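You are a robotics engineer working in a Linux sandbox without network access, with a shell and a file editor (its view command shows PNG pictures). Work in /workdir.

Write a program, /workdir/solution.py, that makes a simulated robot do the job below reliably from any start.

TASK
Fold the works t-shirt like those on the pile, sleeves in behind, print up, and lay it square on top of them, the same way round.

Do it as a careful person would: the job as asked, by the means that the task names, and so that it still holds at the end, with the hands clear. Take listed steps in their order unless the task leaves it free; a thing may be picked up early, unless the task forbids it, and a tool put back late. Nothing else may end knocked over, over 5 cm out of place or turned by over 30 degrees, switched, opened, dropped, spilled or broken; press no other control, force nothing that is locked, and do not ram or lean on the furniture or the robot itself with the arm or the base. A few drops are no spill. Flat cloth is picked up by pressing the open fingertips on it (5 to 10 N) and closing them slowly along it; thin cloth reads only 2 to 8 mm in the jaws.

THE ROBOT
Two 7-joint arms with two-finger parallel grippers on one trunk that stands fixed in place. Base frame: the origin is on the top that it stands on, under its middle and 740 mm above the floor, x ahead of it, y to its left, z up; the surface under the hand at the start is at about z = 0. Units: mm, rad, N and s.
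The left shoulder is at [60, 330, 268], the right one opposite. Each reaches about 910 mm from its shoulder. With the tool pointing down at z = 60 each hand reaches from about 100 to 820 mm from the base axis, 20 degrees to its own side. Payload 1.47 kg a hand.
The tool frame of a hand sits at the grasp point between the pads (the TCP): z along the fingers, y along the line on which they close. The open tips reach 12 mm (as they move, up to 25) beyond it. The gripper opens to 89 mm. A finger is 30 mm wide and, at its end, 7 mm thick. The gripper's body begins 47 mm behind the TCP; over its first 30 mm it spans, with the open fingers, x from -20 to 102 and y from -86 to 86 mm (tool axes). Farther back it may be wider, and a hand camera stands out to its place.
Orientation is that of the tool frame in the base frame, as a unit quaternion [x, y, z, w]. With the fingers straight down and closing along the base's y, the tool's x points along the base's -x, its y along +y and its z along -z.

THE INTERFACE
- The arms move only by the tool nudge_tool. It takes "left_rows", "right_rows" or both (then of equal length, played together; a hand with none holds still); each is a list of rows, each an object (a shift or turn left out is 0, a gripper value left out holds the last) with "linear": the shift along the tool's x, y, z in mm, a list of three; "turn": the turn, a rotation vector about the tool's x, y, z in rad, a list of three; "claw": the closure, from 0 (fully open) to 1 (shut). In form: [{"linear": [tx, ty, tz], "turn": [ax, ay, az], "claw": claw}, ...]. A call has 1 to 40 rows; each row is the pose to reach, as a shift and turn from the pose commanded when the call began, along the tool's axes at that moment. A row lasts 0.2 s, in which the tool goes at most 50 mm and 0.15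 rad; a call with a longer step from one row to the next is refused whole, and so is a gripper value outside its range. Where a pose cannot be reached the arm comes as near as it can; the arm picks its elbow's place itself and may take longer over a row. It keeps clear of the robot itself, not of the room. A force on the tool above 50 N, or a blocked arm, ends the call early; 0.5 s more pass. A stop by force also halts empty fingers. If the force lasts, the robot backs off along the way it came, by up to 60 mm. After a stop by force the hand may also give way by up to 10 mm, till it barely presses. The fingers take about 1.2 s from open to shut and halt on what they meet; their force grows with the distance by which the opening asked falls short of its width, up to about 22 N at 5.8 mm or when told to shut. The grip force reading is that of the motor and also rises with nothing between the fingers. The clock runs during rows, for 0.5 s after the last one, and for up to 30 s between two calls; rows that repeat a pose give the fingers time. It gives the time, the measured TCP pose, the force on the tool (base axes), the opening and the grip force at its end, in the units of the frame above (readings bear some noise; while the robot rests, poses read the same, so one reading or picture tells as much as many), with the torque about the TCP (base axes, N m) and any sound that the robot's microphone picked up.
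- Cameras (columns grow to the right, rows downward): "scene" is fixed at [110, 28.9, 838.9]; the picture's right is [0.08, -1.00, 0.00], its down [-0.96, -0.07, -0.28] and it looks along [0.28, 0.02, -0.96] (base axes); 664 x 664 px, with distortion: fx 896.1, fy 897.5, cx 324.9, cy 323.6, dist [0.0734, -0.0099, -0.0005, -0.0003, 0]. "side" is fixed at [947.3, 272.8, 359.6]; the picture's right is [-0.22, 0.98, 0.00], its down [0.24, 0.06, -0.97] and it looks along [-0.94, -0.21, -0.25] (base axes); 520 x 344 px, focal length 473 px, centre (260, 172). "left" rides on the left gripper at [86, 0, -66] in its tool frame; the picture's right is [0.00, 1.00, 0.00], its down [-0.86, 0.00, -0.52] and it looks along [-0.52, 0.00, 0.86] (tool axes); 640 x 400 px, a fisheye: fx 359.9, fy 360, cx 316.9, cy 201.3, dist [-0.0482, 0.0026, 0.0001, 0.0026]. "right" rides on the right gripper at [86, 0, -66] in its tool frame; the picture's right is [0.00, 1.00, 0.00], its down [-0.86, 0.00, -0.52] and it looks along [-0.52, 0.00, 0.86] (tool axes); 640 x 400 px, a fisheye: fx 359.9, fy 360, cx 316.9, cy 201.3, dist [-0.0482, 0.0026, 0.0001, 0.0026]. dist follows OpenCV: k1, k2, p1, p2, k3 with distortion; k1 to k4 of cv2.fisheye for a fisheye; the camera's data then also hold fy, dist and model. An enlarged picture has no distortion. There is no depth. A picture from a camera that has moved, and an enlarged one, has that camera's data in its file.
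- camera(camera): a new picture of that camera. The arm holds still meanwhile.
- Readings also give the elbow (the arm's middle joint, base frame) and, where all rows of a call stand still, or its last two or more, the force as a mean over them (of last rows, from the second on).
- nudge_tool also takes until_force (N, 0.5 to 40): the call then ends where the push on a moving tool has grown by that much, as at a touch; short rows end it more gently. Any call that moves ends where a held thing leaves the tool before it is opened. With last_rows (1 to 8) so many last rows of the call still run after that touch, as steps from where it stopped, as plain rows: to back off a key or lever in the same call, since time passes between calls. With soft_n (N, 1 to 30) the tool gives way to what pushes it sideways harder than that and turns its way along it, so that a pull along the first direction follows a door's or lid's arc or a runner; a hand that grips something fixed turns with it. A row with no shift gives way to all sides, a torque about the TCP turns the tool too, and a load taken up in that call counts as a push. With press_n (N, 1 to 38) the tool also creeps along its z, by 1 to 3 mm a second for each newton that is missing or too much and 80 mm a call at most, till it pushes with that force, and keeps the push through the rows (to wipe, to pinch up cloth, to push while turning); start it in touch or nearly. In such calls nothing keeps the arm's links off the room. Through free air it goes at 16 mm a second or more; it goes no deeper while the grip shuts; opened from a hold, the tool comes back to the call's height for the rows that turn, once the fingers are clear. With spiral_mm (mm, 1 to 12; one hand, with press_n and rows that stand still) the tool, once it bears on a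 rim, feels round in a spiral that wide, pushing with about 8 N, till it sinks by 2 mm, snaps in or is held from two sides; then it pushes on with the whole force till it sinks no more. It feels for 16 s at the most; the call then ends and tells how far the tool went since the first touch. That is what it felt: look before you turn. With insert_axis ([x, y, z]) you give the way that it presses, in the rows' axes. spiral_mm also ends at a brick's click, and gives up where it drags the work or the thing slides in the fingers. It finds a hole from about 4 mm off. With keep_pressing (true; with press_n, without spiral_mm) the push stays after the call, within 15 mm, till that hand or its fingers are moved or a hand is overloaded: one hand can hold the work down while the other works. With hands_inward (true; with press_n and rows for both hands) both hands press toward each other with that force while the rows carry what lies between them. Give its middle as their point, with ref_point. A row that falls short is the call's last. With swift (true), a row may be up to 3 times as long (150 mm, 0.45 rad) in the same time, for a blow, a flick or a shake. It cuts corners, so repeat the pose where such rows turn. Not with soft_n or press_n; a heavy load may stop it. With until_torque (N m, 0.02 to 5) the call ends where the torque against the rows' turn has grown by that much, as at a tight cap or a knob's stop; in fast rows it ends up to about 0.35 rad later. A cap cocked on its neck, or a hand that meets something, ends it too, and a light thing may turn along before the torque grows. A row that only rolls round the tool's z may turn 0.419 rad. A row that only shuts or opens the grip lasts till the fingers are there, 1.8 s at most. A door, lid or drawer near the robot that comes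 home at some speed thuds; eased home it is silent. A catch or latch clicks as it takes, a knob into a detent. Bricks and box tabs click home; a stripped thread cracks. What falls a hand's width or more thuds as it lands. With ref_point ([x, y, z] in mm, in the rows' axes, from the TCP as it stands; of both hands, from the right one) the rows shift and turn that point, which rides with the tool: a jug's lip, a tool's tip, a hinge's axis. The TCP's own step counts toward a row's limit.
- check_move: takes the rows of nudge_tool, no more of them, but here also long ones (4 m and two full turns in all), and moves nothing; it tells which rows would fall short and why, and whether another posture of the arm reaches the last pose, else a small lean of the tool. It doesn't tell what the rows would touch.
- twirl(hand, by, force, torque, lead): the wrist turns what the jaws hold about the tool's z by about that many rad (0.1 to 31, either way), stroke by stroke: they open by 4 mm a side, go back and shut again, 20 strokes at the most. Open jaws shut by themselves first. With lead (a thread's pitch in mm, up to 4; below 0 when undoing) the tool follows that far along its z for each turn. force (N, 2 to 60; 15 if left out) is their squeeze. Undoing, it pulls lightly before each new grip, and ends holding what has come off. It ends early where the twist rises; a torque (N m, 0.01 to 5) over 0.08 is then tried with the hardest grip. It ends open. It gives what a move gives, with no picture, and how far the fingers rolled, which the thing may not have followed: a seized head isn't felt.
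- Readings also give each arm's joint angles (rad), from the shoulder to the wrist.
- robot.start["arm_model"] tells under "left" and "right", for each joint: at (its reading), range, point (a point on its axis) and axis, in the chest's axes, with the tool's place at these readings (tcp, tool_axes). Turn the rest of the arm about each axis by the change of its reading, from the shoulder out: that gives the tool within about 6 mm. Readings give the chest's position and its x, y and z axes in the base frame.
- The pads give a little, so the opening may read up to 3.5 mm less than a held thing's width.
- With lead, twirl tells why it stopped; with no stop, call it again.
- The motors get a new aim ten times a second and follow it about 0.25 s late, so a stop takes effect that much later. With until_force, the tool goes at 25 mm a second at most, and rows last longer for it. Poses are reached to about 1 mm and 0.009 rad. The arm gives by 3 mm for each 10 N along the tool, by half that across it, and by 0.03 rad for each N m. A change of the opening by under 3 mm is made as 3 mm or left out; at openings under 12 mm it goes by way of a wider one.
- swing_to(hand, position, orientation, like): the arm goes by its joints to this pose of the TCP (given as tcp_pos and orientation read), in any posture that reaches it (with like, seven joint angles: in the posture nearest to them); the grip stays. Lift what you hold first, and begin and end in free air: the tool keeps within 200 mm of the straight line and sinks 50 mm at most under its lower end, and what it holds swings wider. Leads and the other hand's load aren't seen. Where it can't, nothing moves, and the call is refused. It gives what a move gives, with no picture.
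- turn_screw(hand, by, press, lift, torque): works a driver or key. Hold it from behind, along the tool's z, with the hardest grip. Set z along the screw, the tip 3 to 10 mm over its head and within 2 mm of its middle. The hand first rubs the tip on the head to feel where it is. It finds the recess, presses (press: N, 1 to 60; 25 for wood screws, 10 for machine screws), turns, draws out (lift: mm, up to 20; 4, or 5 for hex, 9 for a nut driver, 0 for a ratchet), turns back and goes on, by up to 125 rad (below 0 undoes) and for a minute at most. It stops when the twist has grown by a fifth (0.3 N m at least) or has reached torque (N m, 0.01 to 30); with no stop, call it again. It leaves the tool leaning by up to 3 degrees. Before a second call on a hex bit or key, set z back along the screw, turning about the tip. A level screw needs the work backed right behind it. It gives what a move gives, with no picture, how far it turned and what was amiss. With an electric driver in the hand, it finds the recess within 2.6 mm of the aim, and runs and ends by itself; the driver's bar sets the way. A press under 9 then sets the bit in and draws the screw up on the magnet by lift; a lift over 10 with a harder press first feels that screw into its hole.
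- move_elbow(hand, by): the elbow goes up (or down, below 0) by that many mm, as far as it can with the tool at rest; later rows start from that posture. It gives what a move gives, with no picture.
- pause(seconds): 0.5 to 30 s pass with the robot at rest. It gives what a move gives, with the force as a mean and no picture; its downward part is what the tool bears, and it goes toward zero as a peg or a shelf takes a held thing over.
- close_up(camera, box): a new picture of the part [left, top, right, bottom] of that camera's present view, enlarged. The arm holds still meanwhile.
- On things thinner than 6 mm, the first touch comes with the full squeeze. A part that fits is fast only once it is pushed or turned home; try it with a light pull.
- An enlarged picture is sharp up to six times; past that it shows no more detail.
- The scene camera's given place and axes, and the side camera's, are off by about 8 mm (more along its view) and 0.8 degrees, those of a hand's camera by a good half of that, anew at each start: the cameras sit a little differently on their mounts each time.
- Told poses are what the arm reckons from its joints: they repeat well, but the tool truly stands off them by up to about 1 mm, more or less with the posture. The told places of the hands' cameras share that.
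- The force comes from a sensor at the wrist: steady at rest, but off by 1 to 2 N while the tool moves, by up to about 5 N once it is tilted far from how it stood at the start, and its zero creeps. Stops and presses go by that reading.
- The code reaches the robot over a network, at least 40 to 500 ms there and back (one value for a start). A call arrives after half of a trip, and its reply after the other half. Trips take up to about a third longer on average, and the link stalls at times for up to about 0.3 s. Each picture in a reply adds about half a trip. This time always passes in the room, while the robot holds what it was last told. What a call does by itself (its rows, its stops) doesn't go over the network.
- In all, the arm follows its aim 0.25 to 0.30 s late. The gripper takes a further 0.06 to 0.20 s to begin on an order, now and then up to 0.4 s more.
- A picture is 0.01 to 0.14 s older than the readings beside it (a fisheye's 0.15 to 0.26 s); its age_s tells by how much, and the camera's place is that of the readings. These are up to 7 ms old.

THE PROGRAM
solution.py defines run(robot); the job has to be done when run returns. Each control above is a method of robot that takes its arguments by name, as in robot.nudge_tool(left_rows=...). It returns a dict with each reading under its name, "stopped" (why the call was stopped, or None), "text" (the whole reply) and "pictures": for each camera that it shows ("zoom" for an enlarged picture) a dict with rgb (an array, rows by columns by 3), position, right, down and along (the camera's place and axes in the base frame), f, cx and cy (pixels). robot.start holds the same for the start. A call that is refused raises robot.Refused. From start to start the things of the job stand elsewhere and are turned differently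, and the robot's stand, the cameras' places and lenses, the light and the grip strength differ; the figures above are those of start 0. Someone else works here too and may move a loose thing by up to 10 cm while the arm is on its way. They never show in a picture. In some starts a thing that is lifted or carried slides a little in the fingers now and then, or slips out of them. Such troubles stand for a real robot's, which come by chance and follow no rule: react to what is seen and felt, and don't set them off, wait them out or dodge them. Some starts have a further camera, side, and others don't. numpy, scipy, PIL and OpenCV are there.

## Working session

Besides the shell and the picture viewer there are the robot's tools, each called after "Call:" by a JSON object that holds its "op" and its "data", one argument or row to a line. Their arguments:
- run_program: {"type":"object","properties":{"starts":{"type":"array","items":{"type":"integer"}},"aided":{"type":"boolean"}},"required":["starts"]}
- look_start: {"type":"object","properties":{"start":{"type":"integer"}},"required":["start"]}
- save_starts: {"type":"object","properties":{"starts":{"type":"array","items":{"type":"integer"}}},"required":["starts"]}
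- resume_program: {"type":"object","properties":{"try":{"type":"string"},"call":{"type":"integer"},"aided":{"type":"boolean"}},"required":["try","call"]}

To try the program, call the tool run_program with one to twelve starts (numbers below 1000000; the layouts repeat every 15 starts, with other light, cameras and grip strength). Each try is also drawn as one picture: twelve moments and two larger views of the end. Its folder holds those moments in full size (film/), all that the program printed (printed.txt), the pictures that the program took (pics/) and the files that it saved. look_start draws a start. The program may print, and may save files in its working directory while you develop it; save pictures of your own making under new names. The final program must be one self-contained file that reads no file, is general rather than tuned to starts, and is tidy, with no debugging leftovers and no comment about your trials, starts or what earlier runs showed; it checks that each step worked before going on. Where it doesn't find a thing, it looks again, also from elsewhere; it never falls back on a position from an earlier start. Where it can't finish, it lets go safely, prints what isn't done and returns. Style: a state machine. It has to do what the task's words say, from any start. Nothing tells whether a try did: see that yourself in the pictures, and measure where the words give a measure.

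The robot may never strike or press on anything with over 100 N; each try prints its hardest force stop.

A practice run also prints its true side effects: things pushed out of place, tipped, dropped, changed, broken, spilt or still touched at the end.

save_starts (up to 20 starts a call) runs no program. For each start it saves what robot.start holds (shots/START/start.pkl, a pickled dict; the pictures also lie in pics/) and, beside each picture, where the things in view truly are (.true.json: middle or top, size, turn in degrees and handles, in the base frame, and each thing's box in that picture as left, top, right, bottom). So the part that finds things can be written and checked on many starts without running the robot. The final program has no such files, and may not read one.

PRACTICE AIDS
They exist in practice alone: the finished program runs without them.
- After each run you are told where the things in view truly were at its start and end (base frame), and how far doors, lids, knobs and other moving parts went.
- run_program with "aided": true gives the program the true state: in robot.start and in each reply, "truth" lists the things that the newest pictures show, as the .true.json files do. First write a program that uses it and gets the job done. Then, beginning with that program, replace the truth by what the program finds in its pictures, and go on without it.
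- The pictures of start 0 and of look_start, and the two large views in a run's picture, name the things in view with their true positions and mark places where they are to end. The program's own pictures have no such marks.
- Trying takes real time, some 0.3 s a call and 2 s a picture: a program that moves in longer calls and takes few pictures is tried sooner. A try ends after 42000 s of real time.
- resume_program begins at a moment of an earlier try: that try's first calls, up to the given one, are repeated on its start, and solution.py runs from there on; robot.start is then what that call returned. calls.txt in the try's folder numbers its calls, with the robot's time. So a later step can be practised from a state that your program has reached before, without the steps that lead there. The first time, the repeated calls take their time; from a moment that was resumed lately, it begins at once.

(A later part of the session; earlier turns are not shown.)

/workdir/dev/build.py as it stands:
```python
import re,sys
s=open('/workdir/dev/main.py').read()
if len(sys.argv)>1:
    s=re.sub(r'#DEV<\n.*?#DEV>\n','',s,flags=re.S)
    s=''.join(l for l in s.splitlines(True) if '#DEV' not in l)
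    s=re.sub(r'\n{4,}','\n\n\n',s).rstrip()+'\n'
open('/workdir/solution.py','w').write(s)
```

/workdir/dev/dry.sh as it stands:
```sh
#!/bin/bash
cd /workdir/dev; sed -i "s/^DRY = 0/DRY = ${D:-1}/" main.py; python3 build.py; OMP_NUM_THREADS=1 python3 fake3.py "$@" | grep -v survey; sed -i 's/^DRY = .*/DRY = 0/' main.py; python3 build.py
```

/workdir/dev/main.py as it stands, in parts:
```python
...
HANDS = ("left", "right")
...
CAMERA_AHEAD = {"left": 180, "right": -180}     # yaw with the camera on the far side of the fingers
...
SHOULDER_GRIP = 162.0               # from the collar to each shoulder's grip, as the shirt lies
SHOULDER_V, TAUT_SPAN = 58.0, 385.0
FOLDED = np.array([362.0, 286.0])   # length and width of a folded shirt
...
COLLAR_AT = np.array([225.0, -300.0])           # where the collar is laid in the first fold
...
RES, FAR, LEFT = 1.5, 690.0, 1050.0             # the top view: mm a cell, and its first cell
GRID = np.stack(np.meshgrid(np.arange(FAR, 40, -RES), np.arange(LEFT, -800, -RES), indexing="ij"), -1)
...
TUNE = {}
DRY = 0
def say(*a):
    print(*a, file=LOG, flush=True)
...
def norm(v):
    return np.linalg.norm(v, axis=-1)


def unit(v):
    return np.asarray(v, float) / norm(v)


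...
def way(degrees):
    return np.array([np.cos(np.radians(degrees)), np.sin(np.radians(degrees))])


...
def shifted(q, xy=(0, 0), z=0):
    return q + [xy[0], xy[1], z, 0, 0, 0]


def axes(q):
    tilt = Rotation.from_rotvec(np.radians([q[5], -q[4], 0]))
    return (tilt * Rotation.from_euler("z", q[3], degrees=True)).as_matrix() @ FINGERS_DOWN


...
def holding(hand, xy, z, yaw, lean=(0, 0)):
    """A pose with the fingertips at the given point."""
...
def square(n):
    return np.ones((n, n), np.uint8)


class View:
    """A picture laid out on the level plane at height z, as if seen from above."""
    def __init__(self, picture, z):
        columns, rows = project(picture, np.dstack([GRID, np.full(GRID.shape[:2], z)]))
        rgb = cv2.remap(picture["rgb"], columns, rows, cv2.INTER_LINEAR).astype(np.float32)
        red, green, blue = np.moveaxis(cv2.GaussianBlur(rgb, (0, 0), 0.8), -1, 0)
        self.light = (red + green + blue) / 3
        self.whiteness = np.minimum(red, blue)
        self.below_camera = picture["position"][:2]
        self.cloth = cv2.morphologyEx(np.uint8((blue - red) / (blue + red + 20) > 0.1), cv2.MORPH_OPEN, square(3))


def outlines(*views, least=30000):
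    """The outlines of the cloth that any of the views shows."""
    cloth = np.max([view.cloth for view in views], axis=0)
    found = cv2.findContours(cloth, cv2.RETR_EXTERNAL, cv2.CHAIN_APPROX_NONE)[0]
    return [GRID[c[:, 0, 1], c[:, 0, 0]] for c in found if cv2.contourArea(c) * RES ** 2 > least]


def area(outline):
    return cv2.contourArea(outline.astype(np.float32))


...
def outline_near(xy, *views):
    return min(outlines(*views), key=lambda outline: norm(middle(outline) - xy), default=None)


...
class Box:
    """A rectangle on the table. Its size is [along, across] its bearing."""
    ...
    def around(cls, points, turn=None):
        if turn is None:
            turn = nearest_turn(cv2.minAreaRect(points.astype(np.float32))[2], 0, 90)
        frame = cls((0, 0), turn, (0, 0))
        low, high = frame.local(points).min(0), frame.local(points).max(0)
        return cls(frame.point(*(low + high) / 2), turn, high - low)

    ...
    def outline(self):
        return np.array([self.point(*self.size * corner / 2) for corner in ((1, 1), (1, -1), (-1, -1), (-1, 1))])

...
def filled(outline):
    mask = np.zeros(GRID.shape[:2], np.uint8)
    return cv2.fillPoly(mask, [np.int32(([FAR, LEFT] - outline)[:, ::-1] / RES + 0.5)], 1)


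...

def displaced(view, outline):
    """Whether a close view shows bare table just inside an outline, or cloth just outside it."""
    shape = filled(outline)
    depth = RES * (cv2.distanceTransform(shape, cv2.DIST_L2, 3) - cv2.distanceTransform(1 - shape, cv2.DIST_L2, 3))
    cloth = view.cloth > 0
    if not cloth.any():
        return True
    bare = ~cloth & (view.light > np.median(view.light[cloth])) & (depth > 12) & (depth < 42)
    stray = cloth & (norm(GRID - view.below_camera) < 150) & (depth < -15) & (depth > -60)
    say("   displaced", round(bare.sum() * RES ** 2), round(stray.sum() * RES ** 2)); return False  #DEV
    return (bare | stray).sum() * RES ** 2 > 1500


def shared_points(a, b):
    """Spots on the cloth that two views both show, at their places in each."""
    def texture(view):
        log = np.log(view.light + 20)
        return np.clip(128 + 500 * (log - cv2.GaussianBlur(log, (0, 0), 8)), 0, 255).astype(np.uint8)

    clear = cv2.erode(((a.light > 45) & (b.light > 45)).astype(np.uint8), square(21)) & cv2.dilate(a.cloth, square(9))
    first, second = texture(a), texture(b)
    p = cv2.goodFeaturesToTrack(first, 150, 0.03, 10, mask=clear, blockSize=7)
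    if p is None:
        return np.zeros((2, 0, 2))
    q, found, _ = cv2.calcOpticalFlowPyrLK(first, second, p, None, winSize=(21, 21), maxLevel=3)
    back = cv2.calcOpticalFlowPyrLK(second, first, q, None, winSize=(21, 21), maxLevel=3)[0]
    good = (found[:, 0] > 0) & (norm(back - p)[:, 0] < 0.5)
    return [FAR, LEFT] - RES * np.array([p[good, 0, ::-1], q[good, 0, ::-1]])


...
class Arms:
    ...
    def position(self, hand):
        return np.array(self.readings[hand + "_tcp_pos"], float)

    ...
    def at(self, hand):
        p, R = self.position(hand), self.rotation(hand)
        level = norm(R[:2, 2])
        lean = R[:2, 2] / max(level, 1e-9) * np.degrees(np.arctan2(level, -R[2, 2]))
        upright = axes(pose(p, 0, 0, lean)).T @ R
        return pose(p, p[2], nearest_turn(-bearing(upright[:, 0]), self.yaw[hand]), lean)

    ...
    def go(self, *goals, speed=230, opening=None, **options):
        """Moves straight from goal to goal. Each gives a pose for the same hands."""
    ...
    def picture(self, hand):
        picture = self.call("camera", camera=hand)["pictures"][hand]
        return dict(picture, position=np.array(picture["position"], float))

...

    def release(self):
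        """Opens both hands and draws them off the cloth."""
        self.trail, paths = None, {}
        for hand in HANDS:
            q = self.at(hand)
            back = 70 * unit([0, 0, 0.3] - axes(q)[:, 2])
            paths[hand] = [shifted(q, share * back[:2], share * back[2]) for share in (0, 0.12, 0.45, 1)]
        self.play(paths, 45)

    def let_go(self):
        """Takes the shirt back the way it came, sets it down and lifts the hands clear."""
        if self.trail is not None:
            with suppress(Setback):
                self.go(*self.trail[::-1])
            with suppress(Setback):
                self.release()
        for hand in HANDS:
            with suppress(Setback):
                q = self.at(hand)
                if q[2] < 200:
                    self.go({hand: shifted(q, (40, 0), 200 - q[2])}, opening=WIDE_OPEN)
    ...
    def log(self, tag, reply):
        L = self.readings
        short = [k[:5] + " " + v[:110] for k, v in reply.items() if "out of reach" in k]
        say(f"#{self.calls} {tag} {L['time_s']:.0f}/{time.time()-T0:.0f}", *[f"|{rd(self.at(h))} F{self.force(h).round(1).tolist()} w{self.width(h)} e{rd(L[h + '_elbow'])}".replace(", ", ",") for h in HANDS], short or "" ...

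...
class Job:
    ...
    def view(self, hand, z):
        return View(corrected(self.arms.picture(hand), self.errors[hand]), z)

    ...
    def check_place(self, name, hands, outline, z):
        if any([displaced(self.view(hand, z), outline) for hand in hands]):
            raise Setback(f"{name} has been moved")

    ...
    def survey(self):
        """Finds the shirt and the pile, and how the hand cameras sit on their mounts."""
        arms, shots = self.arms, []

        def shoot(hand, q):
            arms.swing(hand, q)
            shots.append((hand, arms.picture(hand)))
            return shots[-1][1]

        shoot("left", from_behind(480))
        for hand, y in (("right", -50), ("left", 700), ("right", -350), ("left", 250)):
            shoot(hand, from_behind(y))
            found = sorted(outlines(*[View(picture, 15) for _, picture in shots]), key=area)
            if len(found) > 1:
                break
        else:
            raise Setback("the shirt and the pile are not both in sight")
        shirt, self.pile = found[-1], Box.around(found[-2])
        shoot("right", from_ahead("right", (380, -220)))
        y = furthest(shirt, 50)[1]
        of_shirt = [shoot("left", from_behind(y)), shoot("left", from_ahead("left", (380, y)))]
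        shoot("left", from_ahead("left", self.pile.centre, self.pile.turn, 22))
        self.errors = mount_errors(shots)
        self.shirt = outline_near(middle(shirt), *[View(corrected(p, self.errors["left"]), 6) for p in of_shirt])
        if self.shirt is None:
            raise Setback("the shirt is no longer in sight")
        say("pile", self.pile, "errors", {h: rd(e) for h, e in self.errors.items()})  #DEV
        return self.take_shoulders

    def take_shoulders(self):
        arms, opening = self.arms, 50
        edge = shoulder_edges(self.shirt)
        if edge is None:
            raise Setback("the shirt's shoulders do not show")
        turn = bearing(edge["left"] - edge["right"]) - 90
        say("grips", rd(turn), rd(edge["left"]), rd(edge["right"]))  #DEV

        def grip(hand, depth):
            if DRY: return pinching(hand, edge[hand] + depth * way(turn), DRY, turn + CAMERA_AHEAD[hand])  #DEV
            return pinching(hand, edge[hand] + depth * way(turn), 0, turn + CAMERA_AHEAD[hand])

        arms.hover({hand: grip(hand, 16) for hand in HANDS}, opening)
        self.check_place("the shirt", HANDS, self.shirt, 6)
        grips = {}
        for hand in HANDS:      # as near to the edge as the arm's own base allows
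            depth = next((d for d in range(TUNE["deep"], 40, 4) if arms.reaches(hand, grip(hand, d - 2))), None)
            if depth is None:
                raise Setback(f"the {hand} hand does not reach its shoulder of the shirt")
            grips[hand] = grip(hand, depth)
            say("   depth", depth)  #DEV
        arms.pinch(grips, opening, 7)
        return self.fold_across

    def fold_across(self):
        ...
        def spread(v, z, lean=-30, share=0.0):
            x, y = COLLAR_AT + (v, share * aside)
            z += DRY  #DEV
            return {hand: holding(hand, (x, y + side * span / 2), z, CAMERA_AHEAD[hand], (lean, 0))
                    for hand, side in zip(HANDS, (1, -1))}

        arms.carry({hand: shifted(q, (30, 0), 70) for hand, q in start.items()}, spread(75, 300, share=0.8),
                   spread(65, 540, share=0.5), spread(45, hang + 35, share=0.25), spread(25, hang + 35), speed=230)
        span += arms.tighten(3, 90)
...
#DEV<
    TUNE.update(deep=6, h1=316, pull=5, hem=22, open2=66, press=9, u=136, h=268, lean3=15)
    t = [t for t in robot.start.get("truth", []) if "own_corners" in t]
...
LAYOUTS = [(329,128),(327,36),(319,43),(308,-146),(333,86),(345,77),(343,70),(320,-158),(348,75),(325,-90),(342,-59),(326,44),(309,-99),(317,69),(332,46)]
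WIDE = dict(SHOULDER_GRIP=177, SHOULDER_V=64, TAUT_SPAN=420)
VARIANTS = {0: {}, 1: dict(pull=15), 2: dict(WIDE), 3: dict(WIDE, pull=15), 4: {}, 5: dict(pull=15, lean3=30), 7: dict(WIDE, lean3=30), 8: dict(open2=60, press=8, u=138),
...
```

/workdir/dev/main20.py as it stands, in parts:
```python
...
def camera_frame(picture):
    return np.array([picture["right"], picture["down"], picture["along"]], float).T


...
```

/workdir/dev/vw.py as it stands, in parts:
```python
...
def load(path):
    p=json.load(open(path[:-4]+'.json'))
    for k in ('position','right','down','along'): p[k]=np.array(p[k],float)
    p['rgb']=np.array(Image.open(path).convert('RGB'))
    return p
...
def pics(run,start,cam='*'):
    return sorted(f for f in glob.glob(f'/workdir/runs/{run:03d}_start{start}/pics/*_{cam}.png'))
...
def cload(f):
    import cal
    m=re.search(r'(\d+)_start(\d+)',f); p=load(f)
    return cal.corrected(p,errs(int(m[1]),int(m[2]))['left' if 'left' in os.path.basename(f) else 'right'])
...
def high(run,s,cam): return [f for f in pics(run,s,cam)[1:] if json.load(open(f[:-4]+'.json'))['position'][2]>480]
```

View /workdir/pics/v.png

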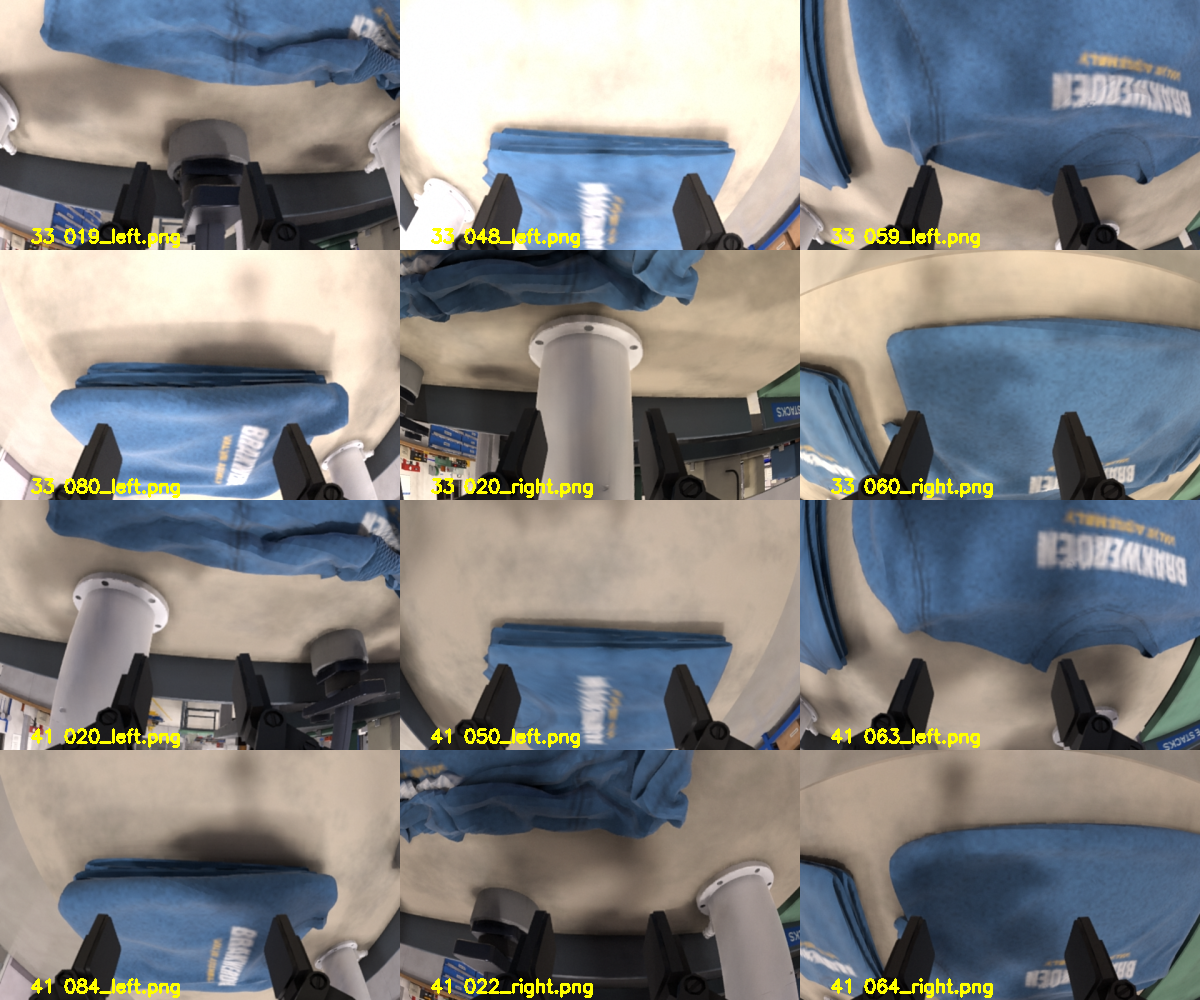

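```bash
cd /workdir; python3 - <<'E'
import re
s=open('dev/main.py').read()
s=s.replace('''        self.cloth = cv2.morphologyEx(np.uint8((blue - red) / (blue + red + 20) > 0.1), cv2.MORPH_OPEN, square(3))
''','''        bluish = (blue - red > 0.1 * (blue + red + 20)) & (blue > green)
        self.cloth = cv2.morphologyEx(np.uint8(bluish), cv2.MORPH_OPEN, square(3))
''')
open('dev/main.py','w').write(s)
E
cat > /tmp/a.py <<'E'
from vw import *
import os; os.chdir('/tmp')
import main as M
from main import GRID,RES,norm,square,filled
def measure(view,outline):
    shape = filled(outline)
    depth = RES * (cv2.distanceTransform(shape, cv2.DIST_L2, 3) - cv2.distanceTransform(1 - shape, cv2.DIST_L2, 3))
    cloth = cv2.morphologyEx(view.cloth, cv2.MORPH_CLOSE, square(31)) > 0
    if not cloth.any(): return 99999
    d=norm(GRID - view.below_camera)
    bare = ~cloth & (view.light > np.median(view.light[cloth])) & (depth > 12) & (depth < 42)&(d<300)
    stray = (view.cloth>0) & (d < 150) & (depth < -15) & (depth > -60)
    return round((bare|stray).sum()*RES**2)
def test(views,outline):
    r=[max(measure(v,outline) for v in views)]
    for dist in (30,60): r.append([max(measure(v,outline+dist*M.way(a)) for v in views) for a in (0,90,180,270)])
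    return r
for s in (30,32,33,34,35,37,38,39,41,42,44):
    L=open(f'/workdir/runs/020_start{s}/log.txt').read().split('\n')
    low=lambda cam:[f for f in pics(20,s,cam)[1:] if json.load(open(f[:-4]+'.json'))['position'][2]<400]
    lo,ro=low('left'),low('right'); hl,hr=high(20,s,'left'),high(20,s,'right')
    B=[list(map(float,re.findall(r'-?[\d.]+',l))) for l in L if l.startswith('pile')]
    box=lambda b:M.Box(b[:2],b[2],b[3:5]).outline()
    before=[f for f in hl if f<lo[0]]
    sh=max(M.outlines(*[M.View(cload(f),6) for f in before[-3:-1]]),key=M.area)
    print(s,'G1',test([M.View(cload(lo[0]),6),M.View(cload(ro[0]),6)],sh))
    hf=M.outline_near(np.array([400,-300]),M.View(cload(hr[-1]),10))
    print('   G2',test([M.View(cload(lo[2]),8),M.View(cload(ro[1]),8)],hf))
    print('   fetch',test([M.View(cload(lo[1]),19)],box(B[1])),'\n   return',test([M.View(cload(lo[3]),19)],box(B[2])))
E
dev/py /tmp/a.py
```

```text
30 G1 [47, [4239, 446, 4147, 1532], [10739, 2837, 12845, 2986]]
   G2 [0, [5306, 1541, 3118, 2493], [11506, 4466, 10127, 6653]]
   fetch [234, [533, 3604, 1926, 1282], [2185, 11912, 3242, 1037]] 
   return [16, [326, 187, 340, 1588], [997, 178, 1580, 7013]]
32 G1 [88, [3708, 425, 4374, 1616], [10287, 2848, 12440, 3062]]
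   G2 [0, [5465, 1222, 3308, 1177], [11941, 3769, 10166, 5468]]
   fetch [205, [333, 2282, 2092, 1267], [1064, 11061, 4142, 1073]] 
   return [0, [333, 227, 389, 1246], [1397, 0, 1208, 6820]]
33 G1 [20, [3852, 738, 4635, 1145], [10811, 2297, 12888, 2531]]
   G2 [0, [4327, 2140, 3546, 1251], [11624, 4648, 10510, 4968]]
   fetch [178, [500, 3645, 2156, 830], [1512, 11396, 3629, 428]] 
   return [0, [272, 14, 421, 950], [878, 0, 1357, 7816]]
34 G1 [94, [4504, 875, 4342, 1271], [10256, 3380, 12620, 2952]]
   G2 [9, [4745, 1134, 3159, 2542], [10724, 3290, 9803, 6705]]
   fetch [133, [520, 1870, 1678, 2374], [1328, 10951, 3697, 1289]] 
   return [0, [452, 767, 493, 1258], [1876, 364, 1458, 6685]]
35 G1 [0, [3632, 648, 4316, 1762], [10141, 3447, 12985, 3445]]
   G2 [0, [5954, 1264, 2482, 2284], [10946, 4192, 9266, 6707]]
   fetch [194, [454, 2576, 2007, 650], [1562, 11516, 3398, 387]] 
   return [0, [434, 0, 101, 1130], [1431, 0, 706, 6453]]
37 G1 [115, [3537, 772, 4790, 1343], [10645, 3082, 12546, 3258]]
   G2 [0, [4705, 500, 3717, 1258], [11952, 3098, 10292, 5355]]
   fetch [146, [632, 2653, 1858, 410], [2444, 10872, 2700, 302]] 
   return [0, [349, 0, 137, 1310], [958, 0, 1726, 8950]]
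38 G1 [0, [4066, 986, 4498, 1269], [10926, 3568, 13126, 3020]]
   G2 [0, [4824, 1307, 2909, 2671], [10944, 3661, 9502, 7144]]
   fetch [162, [826, 2959, 1204, 1714], [2034, 11624, 3501, 1100]] 
   return [14, [344, 551, 664, 1314], [1179, 97, 1456, 6716]]
39 G1 [227, [4448, 864, 4304, 1096], [11277, 2972, 13095, 2480]]
   G2 [0, [5110, 1620, 3596, 1768], [11970, 4329, 10582, 6340]]
   fetch [47, [783, 774, 1242, 2729], [1386, 9999, 3296, 2104]] 
   return [0, [227, 1170, 601, 616], [992, 324, 1570, 6624]]
41 G1 [94, [3076, 432, 4653, 1872], [9898, 2583, 12044, 3330]]
   G2 [0, [4502, 1181, 3672, 2398], [10976, 4622, 10526, 6898]]
   fetch [128, [590, 2351, 1904, 747], [1613, 11293, 3395, 461]] 
   return [0, [284, 0, 191, 934], [1116, 0, 1163, 6453]]
42 G1 [81, [4147, 704, 4126, 1042], [11444, 2516, 12256, 2745]]
   G2 [0, [4041, 1397, 3913, 2536], [10737, 4736, 10606, 7090]]
   fetch [115, [396, 1116, 1730, 2032], [1170, 10667, 3681, 832]] 
   return [0, [506, 297, 104, 691], [1692, 4, 756, 7047]]
44 G1 [14, [3370, 382, 5996, 1890], [10408, 2765, 12125, 3647]]
   G2 [0, [5672, 1166, 3717, 2896], [11804, 4203, 10501, 7060]]
   fetch [236, [135, 1989, 2133, 486], [1998, 10688, 3071, 385]] 
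   return [22, [650, 0, 452, 2462], [1411, 0, 1485, 8620]]
```

```bash
cd /workdir; python3 - <<'E'
s=open('/tmp/a.py').read()
s=s.replace("d=norm(GRID - view.below_camera)","d=norm(GRID - view.tcp)").replace("(d < 150)","(d < 120)").replace("&(d<300)","&(d<250)")
s=s.replace("def test(","""V0=M.View
def mk(p,z):
    v=V0(p,z); R=M.camera_frame(p)
    x=-0.86*p['down']-0.52*p['along']; zz=-0.52*p['down']+0.86*p['along']
    v.tcp=(p['position']-86*x+66*zz)[:2]; return v
M.View=mk
def test(""")
open('/tmp/a.py','w').write(s)
E
dev/py /tmp/a.py
```

```text
30 G1 [47, [4864, 470, 4133, 1532], [10829, 2862, 12483, 3044]]
   G2 [0, [5231, 1541, 2848, 1609], [12136, 4493, 9981, 5724]]
   fetch [234, [551, 3604, 1926, 3694], [2014, 11912, 3622, 8302]] 
   return [16, [326, 3200, 340, 1588], [997, 8219, 1566, 7013]]
32 G1 [88, [4504, 425, 4358, 1616], [10627, 2848, 11860, 3128]]
   G2 [0, [5285, 1258, 3049, 1190], [11830, 3920, 9904, 4302]]
   fetch [205, [338, 2282, 2092, 3571], [918, 11061, 4502, 8318]] 
   return [0, [333, 4226, 389, 1246], [1418, 7904, 1118, 6820]]
33 G1 [20, [4552, 742, 4628, 1145], [10858, 2302, 12283, 2488]]
   G2 [0, [4327, 2140, 3238, 1208], [12236, 4648, 9961, 4401]]
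   fetch [178, [616, 3645, 2300, 4095], [1802, 11396, 4041, 7974]] 
   return [0, [272, 4034, 421, 950], [884, 7913, 1364, 7816]]
34 G1 [94, [4671, 909, 4342, 1271], [10150, 3413, 12427, 2966]]
   G2 [0, [4651, 1264, 2891, 1919], [11138, 3600, 9477, 6350]]
   fetch [133, [515, 1870, 1678, 4910], [1066, 10951, 3922, 8788]] 
   return [0, [452, 4273, 493, 1258], [1904, 8694, 1292, 6685]]
35 G1 [0, [4662, 648, 4248, 1762], [11002, 3447, 12692, 3449]]
   G2 [0, [5836, 1386, 2216, 1260], [11005, 4309, 9020, 5535]]
   fetch [194, [472, 2576, 2038, 3784], [1303, 11516, 3859, 7929]] 
   return [0, [434, 3823, 101, 1130], [1480, 7713, 639, 6453]]
37 G1 [115, [4678, 824, 4790, 1341], [10782, 3465, 12195, 3186]]
   G2 [148, [4644, 619, 3710, 1431], [12888, 3200, 9936, 4226]]
   fetch [146, [745, 2653, 1897, 3251], [3544, 10872, 2182, 7466]] 
   return [0, [349, 3598, 137, 1310], [783, 7798, 2005, 8950]]
38 G1 [0, [4468, 986, 4498, 1269], [10814, 3568, 12762, 3022]]
   G2 [122, [4698, 1312, 2650, 2140], [11275, 4169, 9220, 6462]]
   fetch [162, [767, 2959, 1289, 4196], [1546, 11624, 4075, 8384]] 
   return [14, [351, 4520, 664, 1314], [2351, 8482, 1282, 6716]]
39 G1 [241, [5461, 1046, 4149, 1195], [10856, 3182, 12429, 2596]]
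   G2 [0, [5033, 1622, 3368, 1017], [13295, 4471, 10472, 4982]]
   fetch [47, [790, 774, 1242, 5722], [1184, 9999, 3362, 9666]] 
   return [0, [250, 5101, 601, 616], [1134, 8734, 1485, 6624]]
41 G1 [94, [4518, 443, 4628, 1872], [10948, 2583, 11666, 3326]]
   G2 [2, [4502, 1262, 3319, 1404], [11990, 4788, 10325, 5184]]
   fetch [128, [680, 2351, 1964, 3881], [1647, 11293, 3802, 8066]] 
   return [0, [284, 3820, 191, 934], [1188, 7704, 1228, 6453]]
42 G1 [81, [4370, 817, 4126, 1042], [10964, 2896, 11884, 2745]]
   G2 [25, [3928, 1469, 3596, 1496], [11434, 4977, 10436, 5726]]
   fetch [115, [405, 1116, 1730, 5308], [914, 10667, 4014, 8536]] 
   return [0, [506, 4390, 104, 691], [1717, 8323, 610, 7047]]
44 G1 [14, [3920, 382, 5996, 1840], [10622, 2907, 11934, 3575]]
   G2 [0, [5458, 1166, 3380, 1652], [12877, 4525, 10505, 5612]]
   fetch [236, [176, 1989, 2187, 2783], [3226, 10688, 2556, 7364]] 
   return [22, [691, 2228, 452, 2462], [1199, 6957, 1494, 8620]]
```

```bash
cd /workdir; sed -n '/== take_side/,/== inspect/p' runs/020_start37/log.txt | cut -c1-230; for d in runs/020_start*; do echo -n "$d "; grep -oE "e\[-?[0-9]+," $d/log.txt | sed 's/e\[//;s/,//' | sort -n | head -3 | tr '\n' ' '; echo; done
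```

```text
== take_side
side grips [116, 345]
#44 swing 79/1518 |[340,0,210,180,0,0] F[0.1,-0.2,0.1] w89.0 e[74,313,565] |[451,-301,429,-180,22,0] F[0.2,0.5,0.4] w89.0 e[-51,-342,544]   
#45 swing 82/1525 |[340,0,210,180,0,0] F[-0.2,-0.3,0.2] w89.0 e[74,313,565] |[569,-171,210,-181,0,0] F[0.1,0.3,0.6] w89.0 e[192,-350,534]   
#46 nudge 84/1529 |[340,-168,126,179,0,0] F[-0.2,-0.2,-0.2] w65.9 e[153,184,510] |[570,-169,127,-180,0,0] F[-0.1,0.6,0.4] w65.6 e[220,-357,518]   
   displaced 0 0
   displaced 0 0
#49 nudge 86/1539 |[340,-168,72,180,0,0] F[-0.2,-0.1,0.0] w65.9 e[164,169,496] |[570,-170,72,-180,0,0] F[0.0,0.4,0.3] w65.6 e[245,-363,499]   
#50 nudge 88/1562 |[340,-168,34,179,0,0] F[0.0,-0.1,0.3] w65.9 e[172,155,481] |[569,-170,34,-181,0,0] F[0.1,0.5,0.7] w65.9 e[262,-362,484]   
#51 nudge 91/1804 |[342,-170,29,179,0,-1] F[0.3,-1.0,9.2] w7.7 e[174,154,479] |[571,-170,30,-181,0,0] F[-0.3,0.1,8.9] w6.7 e[265,-361,481]   
== lay_on_pile
#52 nudge 96/2109 |[317,245,564,183,1,-24] F[2.7,0.1,-2.3] w6.7 e[-22,402,545] |[536,237,550,-176,37,44] F[-3.2,-0.4,0.7] w6.4 e[205,-241,512]   
   truth [[326,298,169],[321,244,475],[340,264,355],[334,230,96]] [251,245,426] 567 [[217,206,493],[573,239,549],[564,303,489],[250,286,360]]
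#54 nudge 100/2312 |[332,-43,333,183,1,-25] F[1.4,-0.7,-1.0] w6.7 e[20,350,562] |[568,-41,332,-177,1,1] F[-1.2,0.3,0.2] w6.4 e[233,-299,508]   
#55 nudge 104/2539 |[315,273,83,183,2,-30] F[1.3,-0.9,-0.5] w6.7 e[-19,401,546] |[537,270,84,-177,29,4] F[-1.2,-0.3,1.2] w6.4 e[250,-124,369]   
#56 nudge 107/2693 |[314,300,147,183,2,-30] F[-0.3,-0.5,-0.4] w44.8 e[-82,392,522] |[511,267,147,-177,29,4] F[0.3,0.7,0.3] w44.5 e[237,-138,412]   
#57 nudge 110/2700 |[353,340,217,183,2,-30] F[0.0,-0.6,-0.6] w88.3 e[-62,394,532] |[512,207,239,-177,29,4] F[0.4,0.5,0.5] w89.0 e[222,-195,478]   
#58 swing 113/2708 |[353,340,217,183,2,-30] F[-0.3,-0.6,-0.8] w88.3 e[-62,394,532] |[419,-480,300,-180,0,0] F[0.5,-0.2,0.3] w89.0 e[25,-317,563]   
== inspect
runs/020_start30 -61 -58 -54 
runs/020_start31 -61 -61 -60 
runs/020_start32 -92 -83 -81 
runs/020_start33 -62 -59 -58 
runs/020_start34 -91 -72 -71 
runs/020_start35 -82 -72 -70 
runs/020_start37 -82 -62 -62 
runs/020_start38 -100 -87 -82 
runs/020_start39 -78 -77 -69 
runs/020_start41 -94 -93 -86 
runs/020_start42 -90 -70 -70 
runs/020_start44 -117 -110 -76 
```

```bash
cd /workdir; sed -n 1,200p dev/fake3.py
```

```text
"""Stand-in with arm kinematics (elbow, limits, arm-arm distance): python3 fake3.py LAYOUTS"""
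import sys, runpy, numpy as np
from multiprocessing import Pool
from scipy.spatial.transform import Rotation as Rot
from fake2 import Fake2, G
import arm
def frames(h,q):
    m=arm.M[h]; R=np.eye(3); t=np.zeros(3); P=[];A=[]
    for a,p,d in zip(np.array(m['axis']),np.array(m['point']),q-np.array(m['at'])):
        P.append(R@p+t+arm.C); A.append(R@a)
        Q=Rot.from_rotvec(a*d).as_matrix(); t=R@(p-Q@p)+t; R=R@Q
    p=R@m['tcp']+t+arm.C; T=R@np.array(m['tool_axes']).T; P=np.array(P);A=np.array(A)
    return p,T,P,np.vstack([np.cross(A,p-P).T,A.T*300])
def balls(h,q):
    p,T,P,_=frames(h,q); seg=lambda a,b,r,n=6:np.c_[np.linspace(a,b,n),np.full(n,r)]
    w=p-247*T[:,2]
    return np.vstack([seg(P[0]-[0,0,268],P[0],60),seg(P[0],P[3],55),seg(P[3],P[4],60,8),seg(P[4],w,60,3),seg(w,p-90*T[:,2],50,4),seg(p-70*T[:,2]-55*T[:,1],p-70*T[:,2]+55*T[:,1],32,3),seg(p-66*T[:,2],p+T@[86,0,-66],22,3),seg(p-40*T[:,2],p+15*T[:,2],20,3)])
def gap(a,b): return (np.linalg.norm(a[:,None,:3]-b[None,:,:3],axis=-1)-a[:,None,3]-b[None,:,3]).min()
POST=np.c_[np.linspace([20,0,0],[-10,0,800],17),np.full(17,25)]
class Fake3(Fake2):
    def __init__(s,n):
        super().__init__(n); s.q={h:np.array(s.start[h+'_joint angles']) for h in('left','right')}; s.k=0; s.out=[]
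    def reach(s,h,p,R,n=4):
        q=s.q[h]; lim=np.array(arm.M[h]['range'])
        for _ in range(n):
            a,T,P,J=frames(h,q); r=np.r_[p-a,300*Rot.from_matrix(R@T.T).as_rotvec()]
            d=J.T@np.linalg.solve(J@J.T+30*np.eye(6),r); q=np.clip(q+d*min(1,.4/max(abs(d).max(),1e-9)),lim[:,0],lim[:,1])
        s.q[h]=q; a,T,P,J=frames(h,q); s.cur[h+'_elbow']=P[3].tolist(); return np.linalg.norm(p-a),P[3],np.minimum(q-lim[:,0],lim[:,1]-q)
    def judge(s,rec):
        B={h:balls(h,s.q[h]) for h in s.q}; g=gap(B['left'],B['right'])
        if g<25: rec['arms']=min(rec.get('arms',99),round(g))
        for h in B:
            g=gap(B[h],POST)
            if g<25: rec[h[0]+'post']=min(rec.get(h[0]+'post',99),round(g))
            z=(B[h][12:27,2]-B[h][12:27,3]).min()
            if z<50: rec[h[0]+'low']=min(rec.get(h[0]+'low',99),round(z))
    def note(s,rec,h,e,el,m):
        if e>2: rec[h[0]+'short']=max(rec.get(h[0]+'short',0),round(e))
        if el[0]<-95: rec[h[0]+'elbow']=min(rec.get(h[0]+'elbow',0),round(el[0]))
        if m.min()<.04: rec[h[0]+'limit']=int(m.argmin()+1)
    def done(s,rec):
        if rec: s.out.append(f"{sys._getframe(0) and next((f.function for f in __import__('inspect').stack() if f.frame.f_locals.get('self').__class__.__name__=='Job'),'')}#{s.k} {rec}")
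    def nudge_tool(s,**k):
        s.k+=1; rec={}; base={h:(np.array(s.cur[h+'_tcp_pos']),Rot.from_quat(s.cur[h+'_orientation'])) for h in s.q}
        for i in range(len(k.get('left_rows') or k.get('right_rows'))):
            for h in s.q:
                if k.get(h+'_rows'):
                    r=k[h+'_rows'][i]; p,R=base[h]
                    s.note(rec,h,*s.reach(h,p+R.apply(r.get('linear',[0,0,0])),(R*Rot.from_rotvec(r.get('turn',[0,0,0]))).as_matrix()))
            s.judge(rec)
        s.done(rec); return super().nudge_tool(**k)
    def swing_to(s,hand,position,orientation,like):
        s.k+=1; rec={}; q0=s.q[hand]; s.q[hand]=np.array(like)
        s.note(rec,hand,*s.reach(hand,np.array(position),Rot.from_quat(orientation).as_matrix(),25)); q1=s.q[hand]
        s.judge(rec); s.done(rec); return super().swing_to(hand,position,orientation,like)
    def move_elbow(s,hand,by):
        s.k+=1
        for _ in range(40):
            p,T,P,J=frames(hand,s.q[hand]); n=np.linalg.svd(J)[2][-1]*.03
            c=max((s.q[hand]+d for d in(0*n,n,-n)),key=lambda q:frames(hand,q)[2][3][2]); s.q[hand]=c; s.reach(hand,p,T,2)
        return dict(s.cur)
def one(n):
    import io,contextlib,os
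    os.makedirs(f'/tmp/f{n}',exist_ok=True); os.chdir(f'/tmp/f{n}'); f=Fake3(int(n)); o=io.StringIO()
    with contextlib.redirect_stdout(o): runpy.run_path('/workdir/solution.py')['run'](f)
    return f"== {n} {[l.strip() for l in open('log.txt') if l.split()[0] in('goal','SETBACK')]}\n  "+'\n  '.join(f.out).replace("'","")
if __name__=='__main__':
    with Pool(6) as p: print(*p.map(one,sys.argv[1:] or [0,1,2,3,5,6,7,12,13,14]),sep='\n')
```

```bash
cd /workdir; for s in 44 38 41 32 34 42; do echo "--- $s"; grep -B1 -E "^==|e\[-(8[5-9]|9[0-9]|1[0-9][0-9])," runs/020_start$s/log.txt | grep -E "^==|e\[-(8[5-9]|9[0-9]|1[0-9][0-9])," | grep -B1 "^#" | cut -c1-200; done; tail -12 runs/020_start44/printed.txt; ls runs/020_start44
```

```text
--- 44
== take_shoulders
#15 nudge 25/101 |[159,211,128,184,-26,3] F[0.0,-0.1,0.0] w50.0 e[-117,292,504] |[185,-116,128,-175,-20,-1] F[0.0,0.0,0.0] w50.0 e[-30,-346,551]   
--
== lay_on_pile
#59 nudge 112/2987 |[291,254,155,187,0,-14] F[0.5,0.0,-0.1] w45.2 e[-110,394,504] |[521,256,153,-173,20,7] F[0.1,0.0,-0.2] w45.2 e[257,-154,404]   
--- 38
== take_shoulders
#15 nudge 29/115 |[190,247,127,180,-26,3] F[0.3,0.3,-0.1] w49.9 e[-100,240,503] |[193,-83,127,-180,-17,0] F[0.3,-0.4,0.5] w49.9 e[-10,-336,557]   
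--
== lay_on_pile
#57 nudge 112/2905 |[309,286,155,175,-1,-15] F[0.2,0.1,-0.1] w45.1 e[-87,392,520] |[525,239,156,-185,14,4] F[0.2,0.4,-0.1] w45.1 e[260,-152,398]   
--- 41
== take_shoulders
#15 nudge 28/112 |[165,229,128,182,-28,3] F[0.2,-0.1,0.2] w50.0 e[-93,310,523] |[178,-131,128,-178,-22,0] F[-0.7,0.7,-0.8] w50.0 e[-43,-350,547]   
#16 move_ 29/117 |[165,229,128,182,-29,3] F[0.3,-0.1,0.1] w50.0 e[-86,327,528] |[178,-131,128,-178,-22,0] F[-0.8,0.7,-0.5] w50.0 e[-43,-350,547] ['left  row 1']  
--
== lay_on_pile
#58 nudge 120/2819 |[304,286,155,175,-1,-15] F[0.2,-0.1,-0.1] w44.9 e[-94,401,512] |[529,240,156,-185,16,5] F[0.0,-0.5,0.6] w45.6 e[261,-154,399]   
--- 32
== lay_on_pile
#57 nudge 100/2787 |[310,297,155,176,-1,-15] F[0.1,-0.2,-0.3] w44.8 e[-92,386,518] |[522,250,153,-183,17,7] F[0.8,0.7,0.2] w44.8 e[260,-159,406]   
--- 34
== lay_on_pile
#57 nudge 108/2792 |[303,272,154,174,-1,-15] F[0.3,0.0,-0.2] w44.8 e[-91,403,514] |[525,226,155,-186,13,2] F[-0.2,-0.5,0.4] w45.1 e[260,-151,396]   
--- 42
== lay_on_pile
#58 nudge 118/3001 |[307,281,153,175,-1,-15] F[0.2,0.1,-0.4] w44.8 e[-90,399,516] |[524,237,152,-185,14,4] F[-0.3,-0.7,-0.3] w45.6 e[265,-156,395]   
Done: the shirt lies folded on the pile.
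calls.txt
film
film.png
log.txt
pics
printed.txt
solution.py
```

```bash
cd /workdir; python3 - <<'E'
s=open('dev/main.py').read()
def rep(a,b):
    global s
    assert s.count(a)==1,(s.count(a),a)
    s=s.replace(a,b)
rep('''        self.below_camera = picture["position"][:2]
''','')
a=s.index('def displaced('); b=s.index('def shared_points')
s=s[:a]+'''def displaced(view, outline, xy):
    """Whether a close view of a spot shows bare table just inside an outline, or cloth just outside it."""
    if not view.cloth.any():
        return True
    shape, away = filled(outline), norm(GRID - xy)
    depth = RES * (cv2.distanceTransform(shape, cv2.DIST_L2, 3) - cv2.distanceTransform(1 - shape, cv2.DIST_L2, 3))
    with_print = cv2.morphologyEx(view.cloth, cv2.MORPH_CLOSE, square(31)) > 0
    table = ~with_print & (view.light > np.median(view.light[with_print]))
    bare = table & (away < 250) & (depth > 12) & (depth < 42)
    stray = (view.cloth > 0) & (away < 120) & (depth < -15) & (depth > -60)
    say("   displaced", round(bare.sum() * RES ** 2), round(stray.sum() * RES ** 2))  #DEV
    if DRY: return False  #DEV
    return (bare | stray).sum() * RES ** 2 > 900


'''+s[b:]
rep('''        if any([displaced(self.view(hand, z), outline) for hand in hands]):''','''        if any(displaced(self.view(hand, z), outline, self.arms.position(hand)[:2]) for hand in hands):''')
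a=s.index('    def release(self):'); b=s.index('    def let_go')
s=s[:a]+'''    def release(self):
        """Opens both hands and draws them off the cloth."""
        def drawn_back(q, by):
            back = by * unit([0, 0, 0.3] - axes(q)[:, 2])
            return shifted(q, back[:2], back[2])

        self.trail = None
        self.go(*[{hand: drawn_back(self.at(hand), by) for hand in HANDS} for by in (0, 8, 31, 70)], opening=45)

'''+s[b:]
rep('''        shirt, self.pile = found[-1], Box.around(found[-2])
''','''        shirt = found.pop()
        self.pile = Box.around(min(found, key=lambda outline: abs(area(outline) - FOLDED.prod())))
''')
rep('range(TUNE["deep"], 40, 4)','range(TUNE["deep"][hand], 40, 4)')
rep('''            x, y = COLLAR_AT + (v, share * aside)
            z += DRY  #DEV
            return {hand: holding(hand, (x, y + side * span / 2), z, CAMERA_AHEAD[hand], (lean, 0))
                    for hand, side in zip(HANDS, (1, -1))}
''','''            x, y = COLLAR_AT + (v, share * aside)
            z += DRY  #DEV
            upright = min(z / 280, 1)
            return {hand: holding(hand, (x + lower * (1 - upright), y + side * span / 2), z - lower * upright,
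                                  CAMERA_AHEAD[hand], (lean, 0))
                    for hand, side, lower in zip(HANDS, (1, -1), (0, TUNE["delta"]))}
''')
rep('SHOULDER_V, TAUT_SPAN = 58.0, 385.0','SHOULDER_V, TAUT_SPAN = 58.0, 410.0')
a=s.index('    TUNE.update(deep=6'); b=s.index('\n',a)
s=s[:a]+'    TUNE.update(deep=dict(left=12, right=6), delta=10, h1=306, pull=15, hem=20, open2=66, press=9, u=140, h=268, lean3=15)'+s[b:]
a=s.index('WIDE = dict(')
s=s[:a]+'''WIDE = dict(SHOULDER_GRIP=177, SHOULDER_V=64, TAUT_SPAN=435)
VARIANTS = {}
#DEV>
'''
open('dev/main.py','w').write(s)
E
dev/dry.sh 0 1 2 3 5 6 7 8 9 10 12 13 14
```

```text
== 0 ['goal Box([395, 135] -9.0 [335, 263]) 8']
== 1 ['goal Box([395, 135] -9.0 [334, 265]) 17']
== 2 ['goal Box([395, 135] -9.0 [336, 266]) 9']
== 3 ['goal Box([395, 135] -9.0 [335, 265]) 5']
== 5 ['goal Box([395, 135] -9.0 [336, 265]) 9']
== 6 ['goal Box([395, 135] -9.0 [335, 264]) 7']
== 7 ['goal Box([395, 130] -1.0 [334, 264]) -11']
== 8 ['goal Box([395, 135] -9.0 [333, 262]) 16']
== 9 ['goal Box([395, 135] -9.0 [336, 265]) 11']
== 10 ['goal Box([395, 135] -9.0 [334, 266]) 15']
== 12 ['goal Box([395, 135] -9.0 [333, 261]) 10']
== 13 ['goal Box([395, 135] -9.0 [335, 263]) 15']
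== 14 ['goal Box([395, 130] 2.2 [333, 263]) -10']
  lay_on_pile#29 {arms: 7}
  lay_on_pile#30 {arms: 20}
```

```bash
cd /workdir; for s in 44 38 41 34 35; do echo "-- $s"; sed -n '/== take_shoulders/,/== fold_across/p' runs/020_start$s/log.txt | grep '^#' | cut -c1-170 | sed 's/F\[[^]]*\]//g'; done; sed -n '/== lay_on_pile/,/== inspect/p' runs/020_start44/log.txt | grep '^#' | cut -c1-200
```

```text
-- 44
#13 swing 21/86 |[280,212,210,185,-22,-2]  w88.7 e[-35,279,545] |[380,-220,430,-180,14,0]  w88.7 e[-53,-378,539]   
#14 swing 23/92 |[280,212,210,185,-22,-2]  w88.7 e[-36,279,545] |[280,-117,210,-175,-20,-2]  w88.7 e[15,-326,562]   
#15 nudge 25/101 |[159,211,128,184,-26,3]  w50.0 e[-117,292,504] |[185,-116,128,-175,-20,-1]  w50.0 e[-30,-346,551]   
#16 move_ 26/106 |[159,211,128,184,-26,3]  w50.0 e[-76,374,529] |[185,-116,128,-175,-20,-1]  w50.0 e[-30,-346,551] ['left  row 1']  
#21 nudge 28/119 |[148,211,73,185,-23,-1]  w50.0 e[-71,378,531] |[175,-118,73,-175,-22,-2]  w50.0 e[15,-324,562]   
#22 move_ 29/123 |[148,211,74,185,-23,-1]  w50.0 e[-73,379,530] |[175,-118,73,-175,-22,-2]  w50.0 e[13,-325,562] ['left  row 1']  
#23 nudge 30/170 |[149,210,34,185,-23,-2]  w50.0 e[-20,356,554] |[175,-118,34,-176,-22,-2]  w50.0 e[57,-304,565]   
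#24 nudge 37/620 |[148,209,30,185,-23,-2]  w3.7 e[-16,355,555] |[174,-117,30,-176,-22,-2]  w4.4 e[60,-303,564]   
-- 38
#13 swing 26/105 |[279,246,210,181,-22,0]  w88.9 e[-43,240,532] |[380,-220,430,-180,14,0]  w88.9 e[-55,-379,538]   
#14 swing 27/111 |[280,246,210,181,-22,0]  w88.9 e[-43,240,533] |[280,-100,210,-179,-17,0]  w88.9 e[13,-327,562]   
#15 nudge 29/115 |[190,247,127,180,-26,3]  w49.9 e[-100,240,503] |[193,-83,127,-180,-17,0]  w49.9 e[-10,-336,557]   
#16 move_ 30/119 |[190,247,127,180,-26,2]  w49.9 e[-82,307,529] |[193,-83,127,-180,-17,0]  w49.9 e[-10,-336,557] ['left  row 1']  
#21 nudge 32/130 |[180,246,73,181,-24,0]  w49.9 e[-64,310,538] |[184,-82,73,-179,-20,0]  w49.9 e[36,-313,564]   
#22 nudge 33/171 |[181,246,35,181,-24,-1]  w49.9 e[-12,307,556] |[185,-82,35,-179,-20,0]  w49.9 e[74,-295,563]   
#23 nudge 36/414 |[179,246,31,181,-24,-1]  w4.0 e[-7,307,557] |[182,-81,30,-179,-19,0]  w4.4 e[76,-293,563]   
-- 41
#13 swing 24/98 |[279,229,210,182,-24,-1]  w88.7 e[-23,299,552] |[380,-220,430,-180,14,0]  w88.7 e[-54,-378,539]   
#14 swing 26/105 |[280,229,210,182,-24,-1]  w88.7 e[-23,299,552] |[280,-131,210,-178,-21,-1]  w88.7 e[13,-326,562]   
#15 nudge 28/112 |[165,229,128,182,-28,3]  w50.0 e[-93,310,523] |[178,-131,128,-178,-22,0]  w50.0 e[-43,-350,547]   
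#16 move_ 29/117 |[165,229,128,182,-29,3]  w50.0 e[-86,327,528] |[178,-131,128,-178,-22,0]  w50.0 e[-43,-350,547] ['left  row 1']  
#21 nudge 32/133 |[155,228,74,182,-26,-1]  w50.0 e[-75,330,534] |[167,-131,72,-178,-22,-1]  w50.0 e[-3,-332,559]   
#22 move_ 34/138 |[155,228,74,182,-26,-1]  w50.0 e[-59,365,539] |[167,-131,73,-178,-22,-1]  w50.0 e[-4,-332,559] ['left  row 1']  
#23 nudge 35/186 |[155,229,34,182,-26,-1]  w50.0 e[-5,345,558] |[168,-132,34,-178,-22,-1]  w50.0 e[39,-312,564]   
#24 nudge 39/432 |[153,228,30,182,-26,-1]  w2.7 e[-2,345,559] |[167,-131,31,-178,-22,-1]  w6.5 e[43,-310,565]   
-- 34
#13 swing 26/111 |[280,260,210,182,-29,-1]  w88.8 e[-5,310,558] |[380,-220,430,-180,14,0]  w88.8 e[-54,-378,539]   
#14 swing 27/116 |[280,260,210,182,-28,-1]  w88.8 e[-5,310,558] |[280,-100,210,-178,-21,-1]  w88.8 e[29,-322,564]   
#15 nudge 28/121 |[172,260,127,182,-32,1]  w50.0 e[-71,314,535] |[179,-70,128,-178,-21,-1]  w50.0 e[2,-331,560]   
#16 move_ 29/125 |[172,260,129,182,-32,1]  w50.0 e[-72,314,534] |[179,-70,128,-179,-21,0]  w50.0 e[2,-331,560] ['left  row 1']  
#21 nudge 31/136 |[162,260,73,181,-31,0]  w50.0 e[-41,314,547] |[170,-70,73,-178,-22,-1]  w50.0 e[42,-310,564]   
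#22 nudge 32/169 |[163,260,35,182,-31,-1]  w50.0 e[10,312,561] |[169,-70,35,-178,-22,-1]  w50.0 e[81,-290,562]   
#23 nudge 36/413 |[159,260,31,182,-30,-1]  w3.7 e[11,312,561] |[168,-68,31,-178,-22,0]  w4.1 e[83,-288,562]   
-- 35
#13 swing 25/97 |[280,247,210,182,-24,-1]  w88.8 e[-29,299,550] |[380,-220,430,-180,14,0]  w88.8 e[-53,-378,539]   
#14 swing 27/103 |[280,247,210,182,-24,-1]  w88.8 e[-29,299,550] |[280,-100,210,-178,-17,-1]  w88.8 e[10,-325,561]   
#15 nudge 28/109 |[183,247,128,182,-28,2]  w50.1 e[-82,305,528] |[195,-82,128,-177,-17,-1]  w50.1 e[-11,-334,557]   
#16 move_ 29/113 |[183,247,128,182,-28,2]  w50.1 e[-72,332,535] |[195,-82,127,-177,-17,-1]  w50.1 e[-11,-334,557] ['left  row 1']  
#21 nudge 32/129 |[173,247,73,182,-26,-1]  w50.1 e[-55,332,542] |[186,-81,73,-178,-20,-1]  w50.1 e[36,-311,564]   
#22 nudge 34/179 |[173,246,35,183,-26,-2]  w50.1 e[-3,324,559] |[186,-82,35,-178,-20,-1]  w50.1 e[75,-294,563]   
#23 nudge 40/622 |[171,245,31,182,-26,-2]  w3.6 e[1,324,560] |[184,-82,30,-178,-19,-1]  w4.5 e[77,-292,563]   
#55 nudge 101/2344 |[296,217,566,187,3,-24] F[1.7,0.5,-1.3] w6.1 e[-36,408,539] |[536,231,550,-173,36,42] F[-1.8,-0.3,0.6] w7.1 e[211,-243,509]   
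#57 nudge 105/2591 |[330,-68,332,188,3,-25] F[0.3,0.5,-0.6] w6.1 e[29,342,564] |[584,-44,332,-173,0,0] F[-0.2,-0.2,-0.6] w7.1 e[250,-296,495]   
#58 nudge 110/2860 |[291,240,86,187,0,-14] F[0.4,0.0,0.4] w6.1 e[-50,388,539] |[538,263,86,-173,19,7] F[-0.8,-0.7,0.4] w7.1 e[265,-136,362]   
#59 nudge 112/2987 |[291,254,155,187,0,-14] F[0.5,0.0,-0.1] w45.2 e[-110,394,504] |[521,256,153,-173,20,7] F[0.1,0.0,-0.2] w45.2 e[257,-154,404]   
#60 nudge 114/3001 |[332,294,224,187,-7,-13] F[0.2,0.0,0.0] w88.7 e[-59,383,536] |[521,196,242,-173,19,7] F[0.1,-0.4,-0.1] w88.7 e[242,-207,469]   
#61 swing 117/3009 |[331,293,224,187,-7,-13] F[0.1,0.0,0.0] w88.7 e[-59,383,536] |[420,-481,300,-180,0,0] F[-0.1,-0.4,-0.2] w88.7 e[25,-321,564]   
```

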